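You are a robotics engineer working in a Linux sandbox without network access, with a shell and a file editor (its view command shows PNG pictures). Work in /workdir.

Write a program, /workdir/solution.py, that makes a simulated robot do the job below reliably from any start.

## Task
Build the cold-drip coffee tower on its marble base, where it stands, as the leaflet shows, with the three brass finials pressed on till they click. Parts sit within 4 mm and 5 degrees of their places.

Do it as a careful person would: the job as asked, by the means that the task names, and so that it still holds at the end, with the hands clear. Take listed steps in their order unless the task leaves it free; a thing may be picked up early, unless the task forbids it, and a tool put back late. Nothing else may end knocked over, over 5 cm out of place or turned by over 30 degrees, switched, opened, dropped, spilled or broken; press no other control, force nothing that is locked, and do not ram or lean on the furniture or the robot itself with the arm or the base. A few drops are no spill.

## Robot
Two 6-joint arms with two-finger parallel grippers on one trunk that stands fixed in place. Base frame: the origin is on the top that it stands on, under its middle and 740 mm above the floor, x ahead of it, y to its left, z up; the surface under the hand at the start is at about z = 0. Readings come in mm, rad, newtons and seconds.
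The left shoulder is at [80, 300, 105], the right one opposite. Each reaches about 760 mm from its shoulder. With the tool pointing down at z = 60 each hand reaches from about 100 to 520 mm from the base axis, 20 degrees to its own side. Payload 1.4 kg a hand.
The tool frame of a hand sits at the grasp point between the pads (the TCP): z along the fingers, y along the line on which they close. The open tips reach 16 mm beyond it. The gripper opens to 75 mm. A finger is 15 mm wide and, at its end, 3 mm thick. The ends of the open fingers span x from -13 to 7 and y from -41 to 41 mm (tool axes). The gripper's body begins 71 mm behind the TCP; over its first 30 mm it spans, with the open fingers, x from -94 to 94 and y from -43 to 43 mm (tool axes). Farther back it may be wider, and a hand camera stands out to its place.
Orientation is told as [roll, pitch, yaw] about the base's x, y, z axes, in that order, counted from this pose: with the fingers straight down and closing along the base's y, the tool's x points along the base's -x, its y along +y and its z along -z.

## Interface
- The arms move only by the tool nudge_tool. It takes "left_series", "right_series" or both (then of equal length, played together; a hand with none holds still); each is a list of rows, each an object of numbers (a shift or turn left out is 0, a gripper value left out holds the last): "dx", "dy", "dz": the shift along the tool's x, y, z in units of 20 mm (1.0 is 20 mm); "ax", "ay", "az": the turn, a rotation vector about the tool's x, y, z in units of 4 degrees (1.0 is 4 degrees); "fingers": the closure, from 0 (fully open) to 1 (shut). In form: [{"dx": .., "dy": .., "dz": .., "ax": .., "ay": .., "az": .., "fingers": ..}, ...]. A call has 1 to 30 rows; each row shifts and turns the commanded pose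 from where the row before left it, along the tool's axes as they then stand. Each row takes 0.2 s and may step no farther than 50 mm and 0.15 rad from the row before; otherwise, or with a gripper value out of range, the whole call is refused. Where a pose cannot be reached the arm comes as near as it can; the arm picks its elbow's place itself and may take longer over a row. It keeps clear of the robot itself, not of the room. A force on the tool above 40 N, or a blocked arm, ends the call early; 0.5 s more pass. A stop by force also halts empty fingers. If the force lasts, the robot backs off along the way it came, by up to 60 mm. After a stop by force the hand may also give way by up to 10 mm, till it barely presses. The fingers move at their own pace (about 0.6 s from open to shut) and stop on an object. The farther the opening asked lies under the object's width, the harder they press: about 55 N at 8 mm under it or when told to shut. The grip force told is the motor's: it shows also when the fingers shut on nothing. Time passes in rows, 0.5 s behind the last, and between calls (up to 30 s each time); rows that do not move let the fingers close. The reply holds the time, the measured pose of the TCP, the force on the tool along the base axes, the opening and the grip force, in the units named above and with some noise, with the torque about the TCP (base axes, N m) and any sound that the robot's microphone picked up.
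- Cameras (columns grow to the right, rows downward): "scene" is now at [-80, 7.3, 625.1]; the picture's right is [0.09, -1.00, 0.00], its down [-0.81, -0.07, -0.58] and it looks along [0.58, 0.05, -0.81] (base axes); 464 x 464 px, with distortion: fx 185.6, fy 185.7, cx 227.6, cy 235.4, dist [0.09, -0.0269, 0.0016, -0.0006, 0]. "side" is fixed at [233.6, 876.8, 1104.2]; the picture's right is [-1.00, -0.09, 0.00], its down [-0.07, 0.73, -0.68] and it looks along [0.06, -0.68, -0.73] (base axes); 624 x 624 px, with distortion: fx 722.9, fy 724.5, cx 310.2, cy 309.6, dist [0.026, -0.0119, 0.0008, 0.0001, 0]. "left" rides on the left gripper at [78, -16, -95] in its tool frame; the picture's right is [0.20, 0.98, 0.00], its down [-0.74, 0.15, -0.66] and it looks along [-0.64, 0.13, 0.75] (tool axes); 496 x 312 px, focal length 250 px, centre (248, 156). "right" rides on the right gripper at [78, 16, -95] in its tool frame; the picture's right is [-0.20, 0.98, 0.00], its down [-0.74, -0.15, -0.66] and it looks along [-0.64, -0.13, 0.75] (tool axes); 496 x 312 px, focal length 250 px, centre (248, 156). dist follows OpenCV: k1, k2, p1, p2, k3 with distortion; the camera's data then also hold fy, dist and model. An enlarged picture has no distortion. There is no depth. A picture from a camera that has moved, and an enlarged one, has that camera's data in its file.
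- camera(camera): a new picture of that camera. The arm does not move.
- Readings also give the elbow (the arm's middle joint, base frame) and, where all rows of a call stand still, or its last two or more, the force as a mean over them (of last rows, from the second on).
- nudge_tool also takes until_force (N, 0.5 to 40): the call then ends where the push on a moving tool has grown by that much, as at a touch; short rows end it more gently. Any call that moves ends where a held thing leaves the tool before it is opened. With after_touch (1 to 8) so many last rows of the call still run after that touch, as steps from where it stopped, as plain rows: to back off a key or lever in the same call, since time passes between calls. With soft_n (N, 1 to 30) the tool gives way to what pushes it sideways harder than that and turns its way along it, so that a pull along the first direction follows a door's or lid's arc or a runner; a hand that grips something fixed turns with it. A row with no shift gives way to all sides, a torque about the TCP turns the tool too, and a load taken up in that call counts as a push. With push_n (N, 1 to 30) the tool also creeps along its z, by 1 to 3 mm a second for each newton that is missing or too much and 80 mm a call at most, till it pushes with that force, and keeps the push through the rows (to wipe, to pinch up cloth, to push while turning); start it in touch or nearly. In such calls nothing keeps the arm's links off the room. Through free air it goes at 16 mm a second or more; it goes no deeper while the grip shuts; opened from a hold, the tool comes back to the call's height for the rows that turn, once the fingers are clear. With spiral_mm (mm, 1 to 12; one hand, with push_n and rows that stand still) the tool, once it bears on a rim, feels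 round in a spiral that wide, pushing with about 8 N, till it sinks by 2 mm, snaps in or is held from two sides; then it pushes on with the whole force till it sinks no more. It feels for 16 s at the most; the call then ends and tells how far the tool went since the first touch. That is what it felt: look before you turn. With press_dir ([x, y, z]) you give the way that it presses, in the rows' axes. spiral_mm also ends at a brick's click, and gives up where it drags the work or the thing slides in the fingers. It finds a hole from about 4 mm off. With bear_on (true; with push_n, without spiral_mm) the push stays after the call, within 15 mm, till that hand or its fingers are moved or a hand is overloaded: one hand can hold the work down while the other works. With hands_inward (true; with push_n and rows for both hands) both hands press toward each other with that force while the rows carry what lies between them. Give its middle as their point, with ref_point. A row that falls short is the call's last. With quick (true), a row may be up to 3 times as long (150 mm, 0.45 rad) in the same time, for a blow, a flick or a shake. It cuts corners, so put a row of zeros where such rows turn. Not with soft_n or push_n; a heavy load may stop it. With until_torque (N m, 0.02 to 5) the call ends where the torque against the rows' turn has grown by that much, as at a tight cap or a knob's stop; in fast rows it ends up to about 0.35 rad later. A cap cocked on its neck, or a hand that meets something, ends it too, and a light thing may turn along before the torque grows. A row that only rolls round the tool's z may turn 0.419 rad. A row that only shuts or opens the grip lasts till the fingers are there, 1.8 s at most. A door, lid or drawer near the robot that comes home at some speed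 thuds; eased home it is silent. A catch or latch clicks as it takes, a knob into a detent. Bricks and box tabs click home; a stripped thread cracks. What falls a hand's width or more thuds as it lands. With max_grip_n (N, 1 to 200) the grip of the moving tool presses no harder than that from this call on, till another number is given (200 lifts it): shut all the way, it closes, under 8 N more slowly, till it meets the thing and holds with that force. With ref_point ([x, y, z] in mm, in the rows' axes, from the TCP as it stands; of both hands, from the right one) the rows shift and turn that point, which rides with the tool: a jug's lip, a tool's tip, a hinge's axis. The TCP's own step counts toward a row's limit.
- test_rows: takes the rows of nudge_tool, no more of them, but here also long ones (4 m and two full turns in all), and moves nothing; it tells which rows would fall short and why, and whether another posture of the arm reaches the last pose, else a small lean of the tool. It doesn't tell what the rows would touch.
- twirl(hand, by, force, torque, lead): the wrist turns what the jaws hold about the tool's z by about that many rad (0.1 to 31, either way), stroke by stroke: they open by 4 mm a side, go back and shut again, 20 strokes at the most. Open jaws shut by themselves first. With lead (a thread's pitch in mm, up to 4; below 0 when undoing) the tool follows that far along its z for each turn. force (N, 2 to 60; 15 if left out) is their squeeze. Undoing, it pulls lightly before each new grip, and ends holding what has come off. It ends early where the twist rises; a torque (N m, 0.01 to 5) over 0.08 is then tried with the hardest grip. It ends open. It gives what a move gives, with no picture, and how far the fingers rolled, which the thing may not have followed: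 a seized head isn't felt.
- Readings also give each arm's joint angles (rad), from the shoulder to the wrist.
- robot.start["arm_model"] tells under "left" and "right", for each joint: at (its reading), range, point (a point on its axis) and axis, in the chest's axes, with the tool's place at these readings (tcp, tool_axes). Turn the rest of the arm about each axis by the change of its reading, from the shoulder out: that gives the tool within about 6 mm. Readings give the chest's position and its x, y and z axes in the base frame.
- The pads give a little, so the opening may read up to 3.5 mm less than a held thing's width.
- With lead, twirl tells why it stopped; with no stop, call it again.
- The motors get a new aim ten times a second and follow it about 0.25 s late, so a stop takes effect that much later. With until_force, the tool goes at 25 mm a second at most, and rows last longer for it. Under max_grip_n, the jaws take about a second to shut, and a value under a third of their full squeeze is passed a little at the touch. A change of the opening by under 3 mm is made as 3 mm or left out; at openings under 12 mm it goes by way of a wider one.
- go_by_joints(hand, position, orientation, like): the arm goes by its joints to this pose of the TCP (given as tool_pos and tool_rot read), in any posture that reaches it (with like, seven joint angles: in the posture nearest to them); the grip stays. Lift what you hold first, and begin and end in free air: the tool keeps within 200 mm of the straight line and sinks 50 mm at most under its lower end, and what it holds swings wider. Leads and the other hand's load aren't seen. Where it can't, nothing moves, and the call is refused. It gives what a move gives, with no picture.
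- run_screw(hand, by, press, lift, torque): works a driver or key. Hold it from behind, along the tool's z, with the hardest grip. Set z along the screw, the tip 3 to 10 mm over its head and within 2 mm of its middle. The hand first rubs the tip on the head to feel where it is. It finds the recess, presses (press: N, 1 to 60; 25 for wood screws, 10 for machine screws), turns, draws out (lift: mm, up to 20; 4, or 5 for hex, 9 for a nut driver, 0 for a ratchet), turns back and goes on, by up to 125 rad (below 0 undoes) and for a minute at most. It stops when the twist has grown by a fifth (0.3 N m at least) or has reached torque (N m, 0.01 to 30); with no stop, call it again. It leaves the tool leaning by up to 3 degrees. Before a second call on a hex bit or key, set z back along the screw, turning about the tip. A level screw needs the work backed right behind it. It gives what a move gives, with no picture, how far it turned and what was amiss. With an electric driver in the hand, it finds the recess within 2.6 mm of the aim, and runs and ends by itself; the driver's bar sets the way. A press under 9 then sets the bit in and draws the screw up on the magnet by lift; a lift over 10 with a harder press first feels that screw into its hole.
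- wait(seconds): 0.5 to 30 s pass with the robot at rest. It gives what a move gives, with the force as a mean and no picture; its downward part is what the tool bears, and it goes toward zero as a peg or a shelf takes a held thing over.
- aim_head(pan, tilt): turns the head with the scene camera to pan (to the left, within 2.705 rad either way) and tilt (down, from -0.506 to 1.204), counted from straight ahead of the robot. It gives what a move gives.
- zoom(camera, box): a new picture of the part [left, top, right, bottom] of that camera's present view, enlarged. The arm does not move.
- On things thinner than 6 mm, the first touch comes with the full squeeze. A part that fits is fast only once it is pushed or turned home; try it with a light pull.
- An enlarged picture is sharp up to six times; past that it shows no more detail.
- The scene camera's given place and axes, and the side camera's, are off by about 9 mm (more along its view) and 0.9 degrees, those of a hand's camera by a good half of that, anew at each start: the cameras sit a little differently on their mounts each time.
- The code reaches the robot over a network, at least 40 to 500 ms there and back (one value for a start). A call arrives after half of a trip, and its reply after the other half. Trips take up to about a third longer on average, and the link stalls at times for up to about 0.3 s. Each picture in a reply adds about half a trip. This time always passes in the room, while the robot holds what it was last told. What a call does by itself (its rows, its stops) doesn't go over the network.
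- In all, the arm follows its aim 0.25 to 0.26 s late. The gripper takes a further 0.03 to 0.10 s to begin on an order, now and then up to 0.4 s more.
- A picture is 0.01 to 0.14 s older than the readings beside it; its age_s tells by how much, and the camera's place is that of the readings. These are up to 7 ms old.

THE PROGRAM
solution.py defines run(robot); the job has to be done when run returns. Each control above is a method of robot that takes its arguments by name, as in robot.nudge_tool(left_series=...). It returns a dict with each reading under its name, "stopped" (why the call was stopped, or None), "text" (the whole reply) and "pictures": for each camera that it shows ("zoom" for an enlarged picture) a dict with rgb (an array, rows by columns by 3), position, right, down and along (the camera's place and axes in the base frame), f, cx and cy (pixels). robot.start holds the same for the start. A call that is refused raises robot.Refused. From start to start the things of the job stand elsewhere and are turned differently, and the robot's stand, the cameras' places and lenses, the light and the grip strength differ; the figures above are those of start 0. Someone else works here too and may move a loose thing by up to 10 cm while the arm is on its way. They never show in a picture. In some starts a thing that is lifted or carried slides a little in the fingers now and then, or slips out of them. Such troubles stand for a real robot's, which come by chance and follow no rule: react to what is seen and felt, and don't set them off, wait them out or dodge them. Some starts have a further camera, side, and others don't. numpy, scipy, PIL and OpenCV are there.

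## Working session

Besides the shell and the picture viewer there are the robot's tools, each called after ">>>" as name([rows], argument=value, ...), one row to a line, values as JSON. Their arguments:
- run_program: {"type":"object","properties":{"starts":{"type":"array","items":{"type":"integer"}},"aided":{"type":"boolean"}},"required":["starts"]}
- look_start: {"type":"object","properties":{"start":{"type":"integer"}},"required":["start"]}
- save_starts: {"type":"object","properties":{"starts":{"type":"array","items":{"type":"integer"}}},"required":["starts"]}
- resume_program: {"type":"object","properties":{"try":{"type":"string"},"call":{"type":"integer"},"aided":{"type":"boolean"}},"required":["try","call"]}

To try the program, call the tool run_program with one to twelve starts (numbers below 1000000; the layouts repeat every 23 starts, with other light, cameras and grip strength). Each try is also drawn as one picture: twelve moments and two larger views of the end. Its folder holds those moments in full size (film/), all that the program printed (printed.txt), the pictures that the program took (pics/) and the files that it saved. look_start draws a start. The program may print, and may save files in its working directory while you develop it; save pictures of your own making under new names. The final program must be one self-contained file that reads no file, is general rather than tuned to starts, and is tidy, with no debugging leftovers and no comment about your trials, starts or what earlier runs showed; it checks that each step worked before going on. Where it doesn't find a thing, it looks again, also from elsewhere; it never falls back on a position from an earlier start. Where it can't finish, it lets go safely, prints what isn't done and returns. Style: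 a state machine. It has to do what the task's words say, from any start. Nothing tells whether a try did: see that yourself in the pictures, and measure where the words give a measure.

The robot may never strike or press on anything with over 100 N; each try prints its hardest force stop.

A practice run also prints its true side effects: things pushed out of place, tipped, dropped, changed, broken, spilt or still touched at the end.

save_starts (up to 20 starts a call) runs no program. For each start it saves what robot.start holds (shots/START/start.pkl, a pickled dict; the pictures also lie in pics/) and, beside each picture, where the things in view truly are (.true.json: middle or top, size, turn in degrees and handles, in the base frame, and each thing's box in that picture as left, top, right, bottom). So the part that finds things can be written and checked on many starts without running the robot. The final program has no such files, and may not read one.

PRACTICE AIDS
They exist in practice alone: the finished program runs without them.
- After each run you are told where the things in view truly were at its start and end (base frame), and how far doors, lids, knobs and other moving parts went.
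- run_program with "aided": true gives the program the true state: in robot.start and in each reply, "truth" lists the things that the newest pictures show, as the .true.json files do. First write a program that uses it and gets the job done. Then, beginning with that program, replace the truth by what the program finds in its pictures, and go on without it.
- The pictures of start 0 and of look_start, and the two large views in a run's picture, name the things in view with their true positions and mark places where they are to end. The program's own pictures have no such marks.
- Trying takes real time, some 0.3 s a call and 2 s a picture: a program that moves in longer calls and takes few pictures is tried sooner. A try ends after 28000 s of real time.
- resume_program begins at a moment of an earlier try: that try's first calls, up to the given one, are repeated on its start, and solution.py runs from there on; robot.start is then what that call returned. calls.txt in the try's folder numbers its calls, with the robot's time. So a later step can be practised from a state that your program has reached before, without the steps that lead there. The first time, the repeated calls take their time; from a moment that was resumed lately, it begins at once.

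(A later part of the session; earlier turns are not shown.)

View /workdir/v/m1.png

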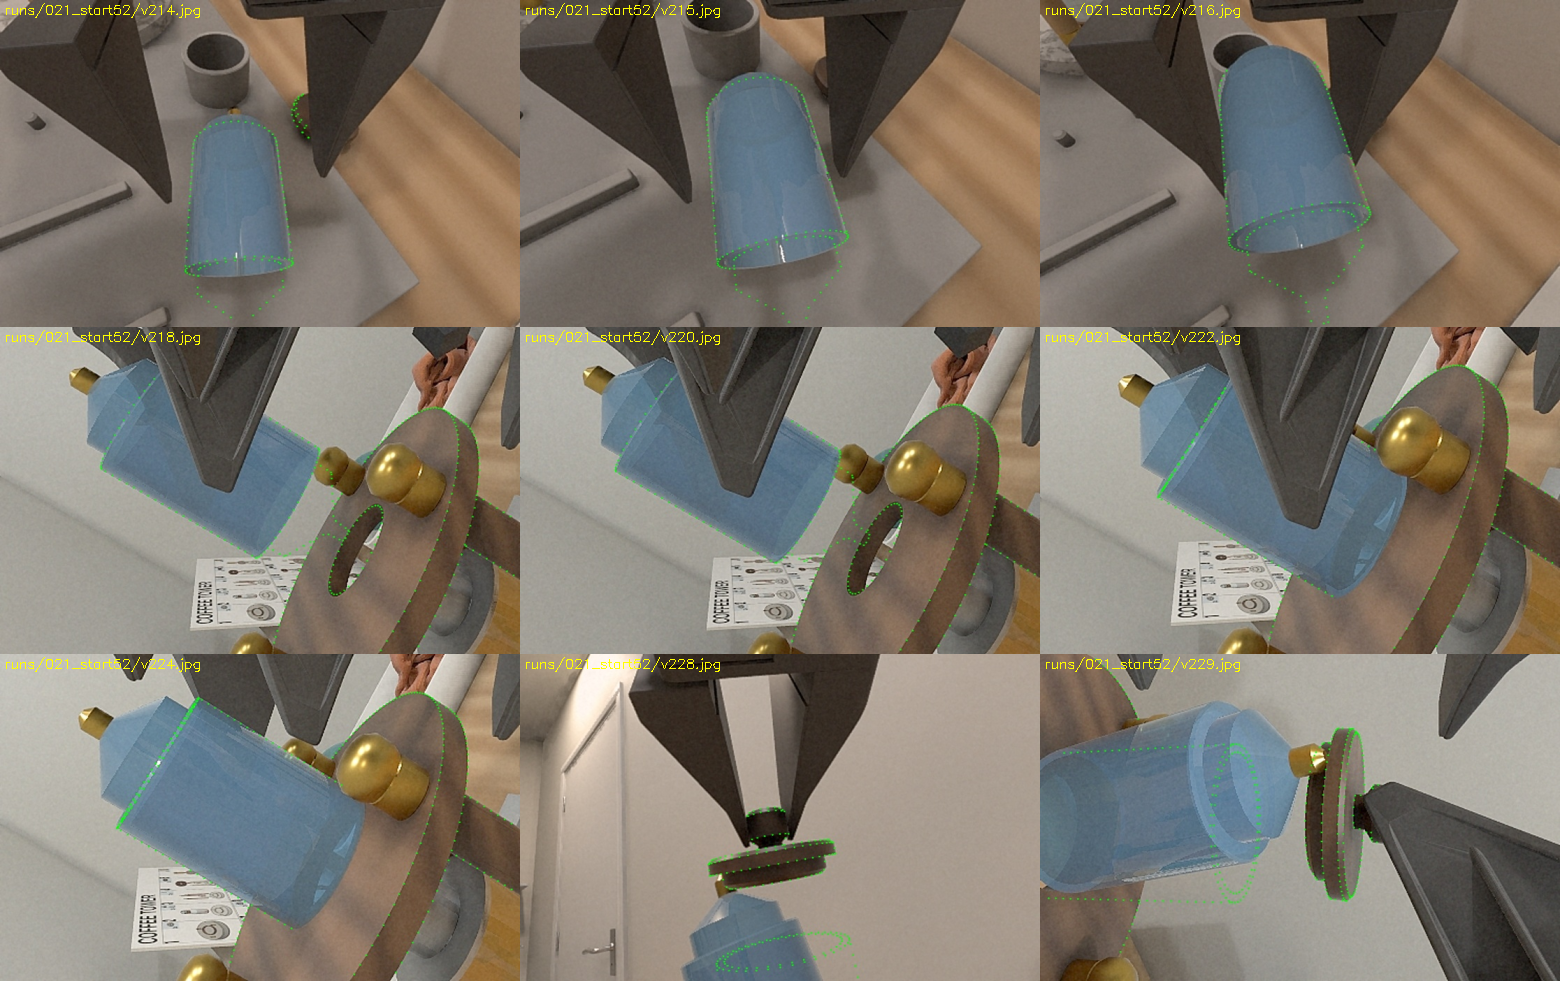

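```bash
cd /workdir && wc -l src/*.py && cat build.sh
```

```text
   120 src/a_geometry.py
   250 src/b_shapes.py
   187 src/c_arm.py
   178 src/d_view.py
   237 src/e_world.py
   178 src/g_paths.py
   198 src/gs_search.py
   148 src/h_hands.py
   211 src/i_grasps.py
   145 src/j_eyes.py
   446 src/k_job.py
  2298 total
#!/bin/bash
# build.sh dev [state.pkl] [exp.py] | final
cd /workdir
if [ "$1" = dev ]; then (cat src/*.py dbg.py $3; echo "RESUME = '$2'") > solution.py
else cat src/*.py | grep -v '#dbg$' > solution.py; fi
python -c "import ast;ast.parse(open('/workdir/solution.py').read())"; wc -l solution.py
```

```bash
cd /workdir && cat src/a_geometry.py src/b_shapes.py
```

```text
"""Builds the cold-drip coffee tower on its marble base.

Every part is a solid of revolution, so one edge model serves to find it, to measure it and to keep clear of it.
A Kalman filter holds the places of the parts together with the errors of the arms and of their cameras; each
picture of the hand cameras corrects it. A state machine (class Job) takes the leaflet's steps one by one.
Lengths are in mm, angles in rad, forces in N; poses are 4 x 4 matrices in the base frame.
"""
import math
from copy import copy
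from dataclasses import dataclass, field, replace
from enum import Enum, auto

import cv2
import numpy as np
from scipy.linalg import block_diag
from scipy.sparse.csgraph import dijkstra
from scipy.spatial.transform import Rotation

# ---------------------------------------------------------------------------------------------------- geometry

DEG = math.pi / 180
UP = np.array([0.0, 0.0, 1.0])
LEVEL = np.eye(3)
CHANCE = np.random.default_rng(0)
DOWNWARD = np.diag([-1.0, 1.0, -1.0])


def norm(v):
    return np.linalg.norm(v, axis=-1)


def unit(v):
    v = np.asarray(v, float)
    return v / np.maximum(norm(v), 1e-12)[..., None]


def angle_between(a, b):
    return np.arccos(np.clip(np.sum(unit(a) * unit(b), -1), -1, 1))


def grid(*axes):
    """All combinations of the given values, as one flat array for each axis."""
    return [a.ravel() for a in np.meshgrid(*axes, indexing='ij')]


def turn(axis, angle):
    """Rotation matrices about the x, y or z axis (0, 1, 2)."""
    angle = np.asarray(angle, float)
    R = np.zeros(angle.shape + (3, 3))
    i, j = (axis + 1) % 3, (axis + 2) % 3
    R[..., axis, axis] = 1
    R[..., i, i] = R[..., j, j] = np.cos(angle)
    R[..., j, i] = np.sin(angle)
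    R[..., i, j] = -np.sin(angle)
    return R


def rotation(vector):
    return Rotation.from_rotvec(np.array(vector, float)).as_matrix()


def alignment(a, b):
    """The smallest rotation that takes the direction a to the direction b."""
    return rotation(unit(np.cross(a, b) + [1e-9, 0, 0]) * angle_between(a, b)[..., None])


def pose(position=(0, 0, 0), R=LEVEL):
    position = np.asarray(position, float)
    T = np.zeros(np.broadcast_shapes(position.shape[:-1], R.shape[:-2]) + (4, 4))
    T[..., :3, :3], T[..., :3, 3], T[..., 3, 3] = R, position, 1
    return T


def inverse(T):
    R = T[..., :3, :3].swapaxes(-1, -2)
    return pose(-(R @ T[..., :3, 3:])[..., 0], R)


def apply(T, points):
    return points @ T[..., :3, :3].swapaxes(-1, -2) + T[..., None, :3, 3]


def along(T, height):
    """The point at this height on the z axis of a pose."""
    return T[..., :3, 3] + height * T[..., :3, 2]


def shifted(T, shift):
    return pose(T[..., :3, 3] + shift, T[..., :3, :3])


def twist(T, x):
    """A pose shifted by x[:3] and turned by x[3:] about its own origin."""
    return pose(T[..., :3, 3] + x[..., :3], rotation(x[..., 3:6]) @ T[..., :3, :3])


def between(A, B):
    """The twist that takes the pose A to the pose B."""
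    turned = Rotation.from_matrix(B[..., :3, :3] @ A[..., :3, :3].swapaxes(-1, -2)).as_rotvec()
    return np.concatenate([B[..., :3, 3] - A[..., :3, 3], turned], -1)


def motion(points, origin):
    """How points move with a twist about the origin: n x 3 x 6."""
    arm = np.cross(LEVEL, (points - origin)[:, None, :]).swapaxes(1, 2)
    return np.concatenate([np.broadcast_to(LEVEL, arm.shape), arm], 2)


def transfer(origin, point):
    """The matrix that restates a twist about the origin as a twist about the point."""
    return np.vstack([motion(point[None], origin)[0], np.eye(6)[3:]])


def spread(shift, tilt, rise=None, spin=None):
    """The covariance of a twist; rise and spin are its parts along and about z."""
    rise = shift if rise is None else rise
    spin = tilt if spin is None else spin
    return np.diag(np.square([shift, shift, rise, tilt, tilt, spin]))


# ------------------------------------------------------------------------------------------------------ shapes

class Lathe:
    """A solid of revolution. Its profile (radius, height) runs from the foot outward, up and back in.

    marks are corners of the profile that show as a line though they are blunt, faint ones show no line;
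    a clear solid hides nothing.
    """

    def __init__(self, profile, at=(0, 0), marks=(), faint=(), clear=False):
        self.profile = p = np.array(profile, float)
        self.at, self.marks, self.faint, self.clear = np.array([*at, 0.0]), marks, faint, clear
        steps = np.diff(p, axis=0)
        self.length = norm(steps)
        self.normal = n = steps[:, ::-1] * [1, -1] / self.length[:, None]
        mitre = (n[:-1] + n[1:]) / np.maximum(1 + np.sum(n[:-1] * n[1:], 1), 0.5)[:, None]
        self.core = p - 0.25 * np.vstack([n[:1], mitre, n[-1:]])
        self.core[p[:, 0] == 0, 0] = 0
        self.centre = self.at + UP * (p[:, 1].min() + p[:, 1].max()) / 2
        self.reach = math.hypot(p[:, 0].max(), np.ptp(p[:, 1]) / 2)

    def edges(self, eye, pitch):
        """Points on the lines that show from the eye, pitch rad apart; rows hold a point and its tangent."""
        gap = pitch * max(norm(eye - self.centre), 60)
        rows = [self.flanks(eye - self.at, i, gap) for i in range(len(self.length))]
        rows += [self.circle(eye - self.at, i, gap) for i in range(1, len(self.length))]
        return np.vstack(rows) + np.r_[self.at, 0, 0, 0]

    def flanks(self, eye, i, gap):
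        (r0, z0), (r1, z1), (outward, upward) = self.profile[i], self.profile[i + 1], self.normal[i]
        count = round(self.length[i] / gap)
        grazing = (outward * r0 + upward * (z0 - eye[2])) / (outward * norm(eye[:2]) + 1e-9)
        if outward < 0.05 or abs(grazing) >= 1 or not count:
            return np.zeros((0, 6))
        side, s = grid([1, -1], (np.arange(count) + 0.5) / count)
        a = math.atan2(eye[1], eye[0]) + side * math.acos(grazing)
        radial = np.c_[np.cos(a), np.sin(a), 0 * a]
        run = (r1 - r0) * radial + (z1 - z0) * UP
        return np.c_[r0 * radial + z0 * UP + s[:, None] * run, unit(run)]

    def circle(self, eye, i, gap):
        (r, z), before, after = self.profile[i], self.normal[i - 1], self.normal[i]
        if r == 0 or i in self.faint:
            return np.zeros((0, 6))
        count = max(8, int(2 * math.pi * r / gap))
        a = (np.arange(count) + 0.5) * 2 * math.pi / count
        facing = [n[0] * (norm(eye[:2]) * np.cos(a) - r) + n[1] * (eye[2] - z) > 0 for n in (before, after)]
        convex = before[0] * after[1] - before[1] * after[0] > 1e-3
        sharp = before @ after < 0.55 or i in self.marks
        shows = (facing[0] != facing[1]) & convex | (facing[0] & facing[1] | self.clear) & sharp
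        a = a[shows] + math.atan2(eye[1], eye[0])
        return np.c_[r * np.cos(a), r * np.sin(a), 0 * a + z, -np.sin(a), np.cos(a), 0 * a]

    def hides(self, eye, points):
        """Which of the points lie behind the solid."""
        rays, centre = points - eye, self.centre - eye
        nearest = np.clip(rays @ centre / np.sum(rays * rays, 1), 0, 1)
        hidden = norm(rays * nearest[:, None] - centre) < self.reach
        if self.clear or not hidden.any():
            return np.zeros(len(points), bool)
        (ex, ey, ez), (dx, dy, dz) = eye - self.at, rays[hidden].T[:, :, None]
        (r0, z0), (widen, rise) = self.core[:-1].T, np.diff(self.core, axis=0).T
        with np.errstate(invalid='ignore', divide='ignore'):
            r, dr = r0 + widen / rise * (ez - z0), widen / rise * dz
            a, b, c = dx * dx + dy * dy - dr * dr, ex * dx + ey * dy - r * dr, ex * ex + ey * ey - r * r
            t = (np.multiply.outer([1, -1], np.sqrt(b * b - a * c)) - b) / a
            cone = ((t > 0) & (t < 1) & (np.abs((ez + t * dz - z0) / rise - 0.5) <= 0.5)).any(0)
            t = (z0 + rise / 2 - ez) / dz
            disc = (t > 0) & (t < 1) & (np.abs((np.hypot(ex + t * dx, ey + t * dy) - r0) / widen - 0.5) <= 0.5)
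        hidden[hidden] = np.where(np.abs(rise) < 0.3, disc, cone).any(1)
        return hidden


class Wire:
    """A chain of straight edges."""

    def __init__(self, corners):
        self.corners = np.array(corners, float)

    def edges(self, eye, pitch):
        rows = []
        for a, b in zip(self.corners[:-1], self.corners[1:]):
            count = max(1, int(norm(b - a) / (pitch * norm((a + b) / 2 - eye))))
            s = (np.arange(count) + 0.5) / count
            rows.append(np.c_[a + s[:, None] * (b - a), np.tile(unit(b - a), (count, 1))])
        return np.vstack(rows)

    @staticmethod
    def hides(eye, points):
        return np.zeros(len(points), bool)


class Slab(Wire):
    """A rectangular plate whose top lies at z = 0."""

    def __init__(self, near, far, half_width, thickness):
        super().__init__([(x, y * half_width, 0) for x, y in ((near, 1), (near, -1), (far, -1), (far, 1), (near, 1))])
        self.thickness = thickness

    def edges(self, eye, pitch):
        top = super().edges(eye, pitch)
        faces_eye = np.sum(np.cross(top[:, 3:], UP) * (eye - top[:, :3]), 1) > 0
        return np.vstack([top, top[faces_eye] - [0, 0, self.thickness, 0, 0, 0]])


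class Placed:
    """A shape at a pose."""

    def __init__(self, shape, T):
        self.shape, self.pose, self.inverse = shape, T, inverse(T)

    def edges(self, eye, pitch):
        rows = self.shape.edges(apply(self.inverse, eye[None])[0], pitch)
        return np.c_[apply(self.pose, rows[:, :3]), rows[:, 3:] @ self.inverse[:3, :3]]

    def hides(self, eye, points):
        return self.shape.hides(apply(self.inverse, eye[None])[0], apply(self.inverse, points))


@dataclass(eq=False)
class Kind:
    """A kind of thing, in its own frame: z runs up its axis from the foot.

    shape is what the cameras see; tubes (inner radius, outer radius, bottom, top, x, y) are the room that it takes;
    coat (material, radius, bottom, top) is a cylinder that shows its colour; spins are its distinct turns about z.
    """
    name: str
    shape: list
    tubes: list = ()
    coat: tuple = None
    spins: tuple = (0,)

    def __post_init__(self):
        self.tubes = np.array([(*tube, 0, 0)[:6] for tube in self.tubes], float).reshape(-1, 6)
        self.height = self.tubes[:, 3].max(initial=0)
        self.radius = self.tubes[:, 1].max(initial=0)

    def edges(self, eye, pitch):
        return np.vstack([piece.edges(eye, pitch) for piece in self.shape])

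    def hides(self, eye, points):
        return np.any([piece.hides(eye, points) for piece in self.shape], 0)

    def spheres(self):
        """Spheres (x, y, z, radius) that trace the thing's outside."""
        rows = []
        for inner, outer, bottom, top, x, y in self.tubes:
            size = min(outer, (top - bottom) / 2, 10)
            for ring in np.arange(outer - size, inner - size, -22).clip(0):
                count = 1 + int(2 * math.pi * ring / 17)
                a, z = grid(np.arange(count) * 2 * math.pi / count,
                            np.linspace(bottom + size, top - size, 1 + math.ceil((top - bottom - 2 * size) / 16)))
                rows.append(np.c_[x + ring * np.cos(a), y + ring * np.sin(a), z, 0 * z + size])
        return np.vstack(rows)

    def coat_points(self):
        _, radius, bottom, top = self.coat
        a = np.arange(13) * 2 * math.pi * 5 / 13
        return np.c_[radius * np.cos(a), radius * np.sin(a), np.linspace(bottom, top, 13)]

    def foot_height(self, tilt):
        """How high its foot is over the floor when it is tilted by so much."""
        corners = np.vstack([self.tubes[:, [1, 2]], self.tubes[:, [1, 3]]])
        return (np.stack([np.sin(tilt), -np.cos(tilt)], -1) @ corners.T).max(-1)

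    def resting(self, tilt, heading):
        """Its poses at these tilts toward these headings, with its middle over the origin and touching z = 0."""
        R = turn(2, heading) @ turn(1, tilt)
        return pose(-self.height / 2 * R[..., 2] * [1, 1, 0] + self.foot_height(tilt)[..., None] * UP, R)

    def stances(self, headings):
        """The poses in which it stays standing or, toward so many headings, lying."""
        if len(self.spins) > 1:
            return self.resting(np.zeros(len(self.spins)), np.array(self.spins))
        tilts = np.arange(181) * DEG
        middle = np.pad(self.foot_height(tilts) + np.cos(tilts) * self.height / 2, 1, 'reflect')
        steady = tilts[(middle[1:-1] < middle[:-2]) & (middle[1:-1] < middle[2:])]
        tilt, heading = grid(steady, np.arange(headings) * 2 * math.pi / headings)
        distinct = (np.sin(tilt) > 0.1) | (heading == 0)
        return self.resting(tilt[distinct], heading[distinct])


PINS = [(62 * math.cos(a), 62 * math.sin(a)) for a in (0, 120 * DEG, 240 * DEG)]
MAT_TOP = 8
BASE_TOP = 20
SHELF_TOP = 10
PIN_LENGTH = 21
STEP = 32


def post(name, shoulder, wood):
    top = shoulder + PIN_LENGTH
    profile = [(0, 0), (8.4, 0), (9.1, 0.7), (9.1, 14), (9.3, 14.2), (9.3, shoulder), (4.75, shoulder),
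               (4.75, top - 1.2), (3.55, top), (0, top)]
    return Kind(name, [Lathe(profile, marks=(3,), faint=(4,))], [(0, 9.3, 0, shoulder), (0, 4.75, shoulder, top)],
                (wood, 0, 18, shoulder - 4))


def vessel(name, top, glass):
    profile = [(0, 0), (2.8, 0), (3.6, 8.7), (21.6, 21.3), (21.6, STEP), (28, STEP), (28, top), (25, top),
               (25, STEP + 3), (0, STEP + 3)]
    return Kind(name, [Lathe(profile, faint=(2, 8))], [(25, 28, STEP, top), (0, 21.3, 19, STEP + 3), (0, 6, 0, 19)],
                (glass, 17, 45, top - 8))


THIRD_TURN = tuple(np.arange(-56, 60, 8) * DEG)
HOLDERS = [(78, 255), (78, -160)]
HOLDER_TOP = 37
STANDS = [(-70, 272), (-70, -272)]
BASE = Kind('marble base',
            [Lathe([(0, 0), (85, 0), (85, 18), (83, 20), (0, 20)], marks=(2,)),
             Lathe([(36.5, 20), (41.5, 20), (41.5, 22.5), (36.5, 22.5), (36.5, 20.01)])]
            + [Lathe([(0, 20), (4.75, 20), (4.75, 29.8), (3.55, 31), (0, 31)], at=pin) for pin in PINS],
            [(0, 85, 0, 20)] + [(0, 4.75, 20, 31, *pin) for pin in PINS], spins=THIRD_TURN)
BARE_BASE = Kind('marble base', BASE.shape[:2], BASE.tubes[:1], ('white', 55, 19, 21), THIRD_TURN)
MAT = Kind('mat',
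           [Slab(-146, 124, 372, MAT_TOP)]
           + [Lathe([(22.5, 0), (27, 0), (27, HOLDER_TOP), (22.5, HOLDER_TOP), (22.5, 0.01)], at=at) for at in HOLDERS],
           [(22.5, 27, 0, HOLDER_TOP, *at) for at in HOLDERS] + [(30, 55, 0, 12, *at) for at in STANDS])
CARAFE = Kind('carafe',
              [Lathe([(0, 0), (35.6, 0), (35.6, 50), (24.3, 70), (24.3, 92), (22, 92), (22, 89)], clear=True),
               Lathe([(24.3, 72), (26.3, 72), (26.3, 85.8), (24.3, 85.8), (24.3, 72.01)])],
              [(0, 36, 0, 54), (0, 31, 54, 64), (0, 26.3, 64, 92)], ('cork', 25, 78, 80))
LONG_POST = post('long post', 120, 'oak')
SHORT_POST = post('short post', 105, 'walnut')
SHELF = Kind('shelf',
             [Lathe([(22, 0), (76, 0), (76, 10), (22, 10), (22, 0.01)])]
             + [Lathe([(6.4, 10), (5.4, 10), (5.4, 9)], at=pin, clear=True) for pin in PINS],
             [(22, 76, 0, 10)], ('walnut', 66, 6, 8), THIRD_TURN)
SHELF_HOLES = Kind('small holes', SHELF.shape[1:])
CUP = vessel('brew cup', 90, 'amber')
TANK = vessel('water tank', 109, 'blue')
FILTER = Kind('filter disc',
              [Lathe([(0, 0), (23.5, 0), (23.5, 3.3), (2.4, 3.3), (2.4, 30.5), (7, 30.5), (7, 44), (4.3, 47),
                      (0, 47)])],
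              [(0, 23.5, 0, 4), (0, 2.4, 4, 31), (0, 7, 31, 47)], ('white', 16, 2, 3))
SCREEN = Kind('drip screen',
              [Lathe([(0, 0), (21.5, 0), (23.3, 1), (23.3, 5.2), (29.5, 5.2), (29.5, 8), (15, 8), (15, 21.3),
                      (14, 22.3), (10.8, 22.3), (10.8, 8), (0, 8)], faint=(10,))],
              [(0, 23.5, 0, 5), (0, 29.5, 5, 8), (0, 15, 8, 22)], ('steel', 17, 7, 12))
LID = Kind('lid',
           [Lathe([(0, 0), (21.8, 0), (24, 1.8), (24, 7), (29.5, 7), (29.5, 12), (28, 13.5), (5.8, 13.5), (5.8, 17),
                   (9.8, 20), (9.8, 31), (8, 33), (0, 33)], marks=(1, 5, 6, 9, 10, 11))],
           [(0, 24, 0, 7), (0, 29.5, 7, 13.5), (0, 9.8, 13.5, 33)], ('walnut', 20, 9, 13))
FINIAL = Kind('finial',
              [Lathe([(0, 11), (5.25, 11), (5.25, 0), (8.7, 0), (9.5, 0.8), (9.5, 11.5), (11.05, 15.5), (10.7, 21.5),
                      (7.4, 25.3), (0, 26.5)], marks=(4, 5), faint=(1,))],
              [(0, 9.5, 0, 12), (0, 11, 12, 22), (0, 7.5, 22, 26.5)], ('brass', 4, 5, 21))
```

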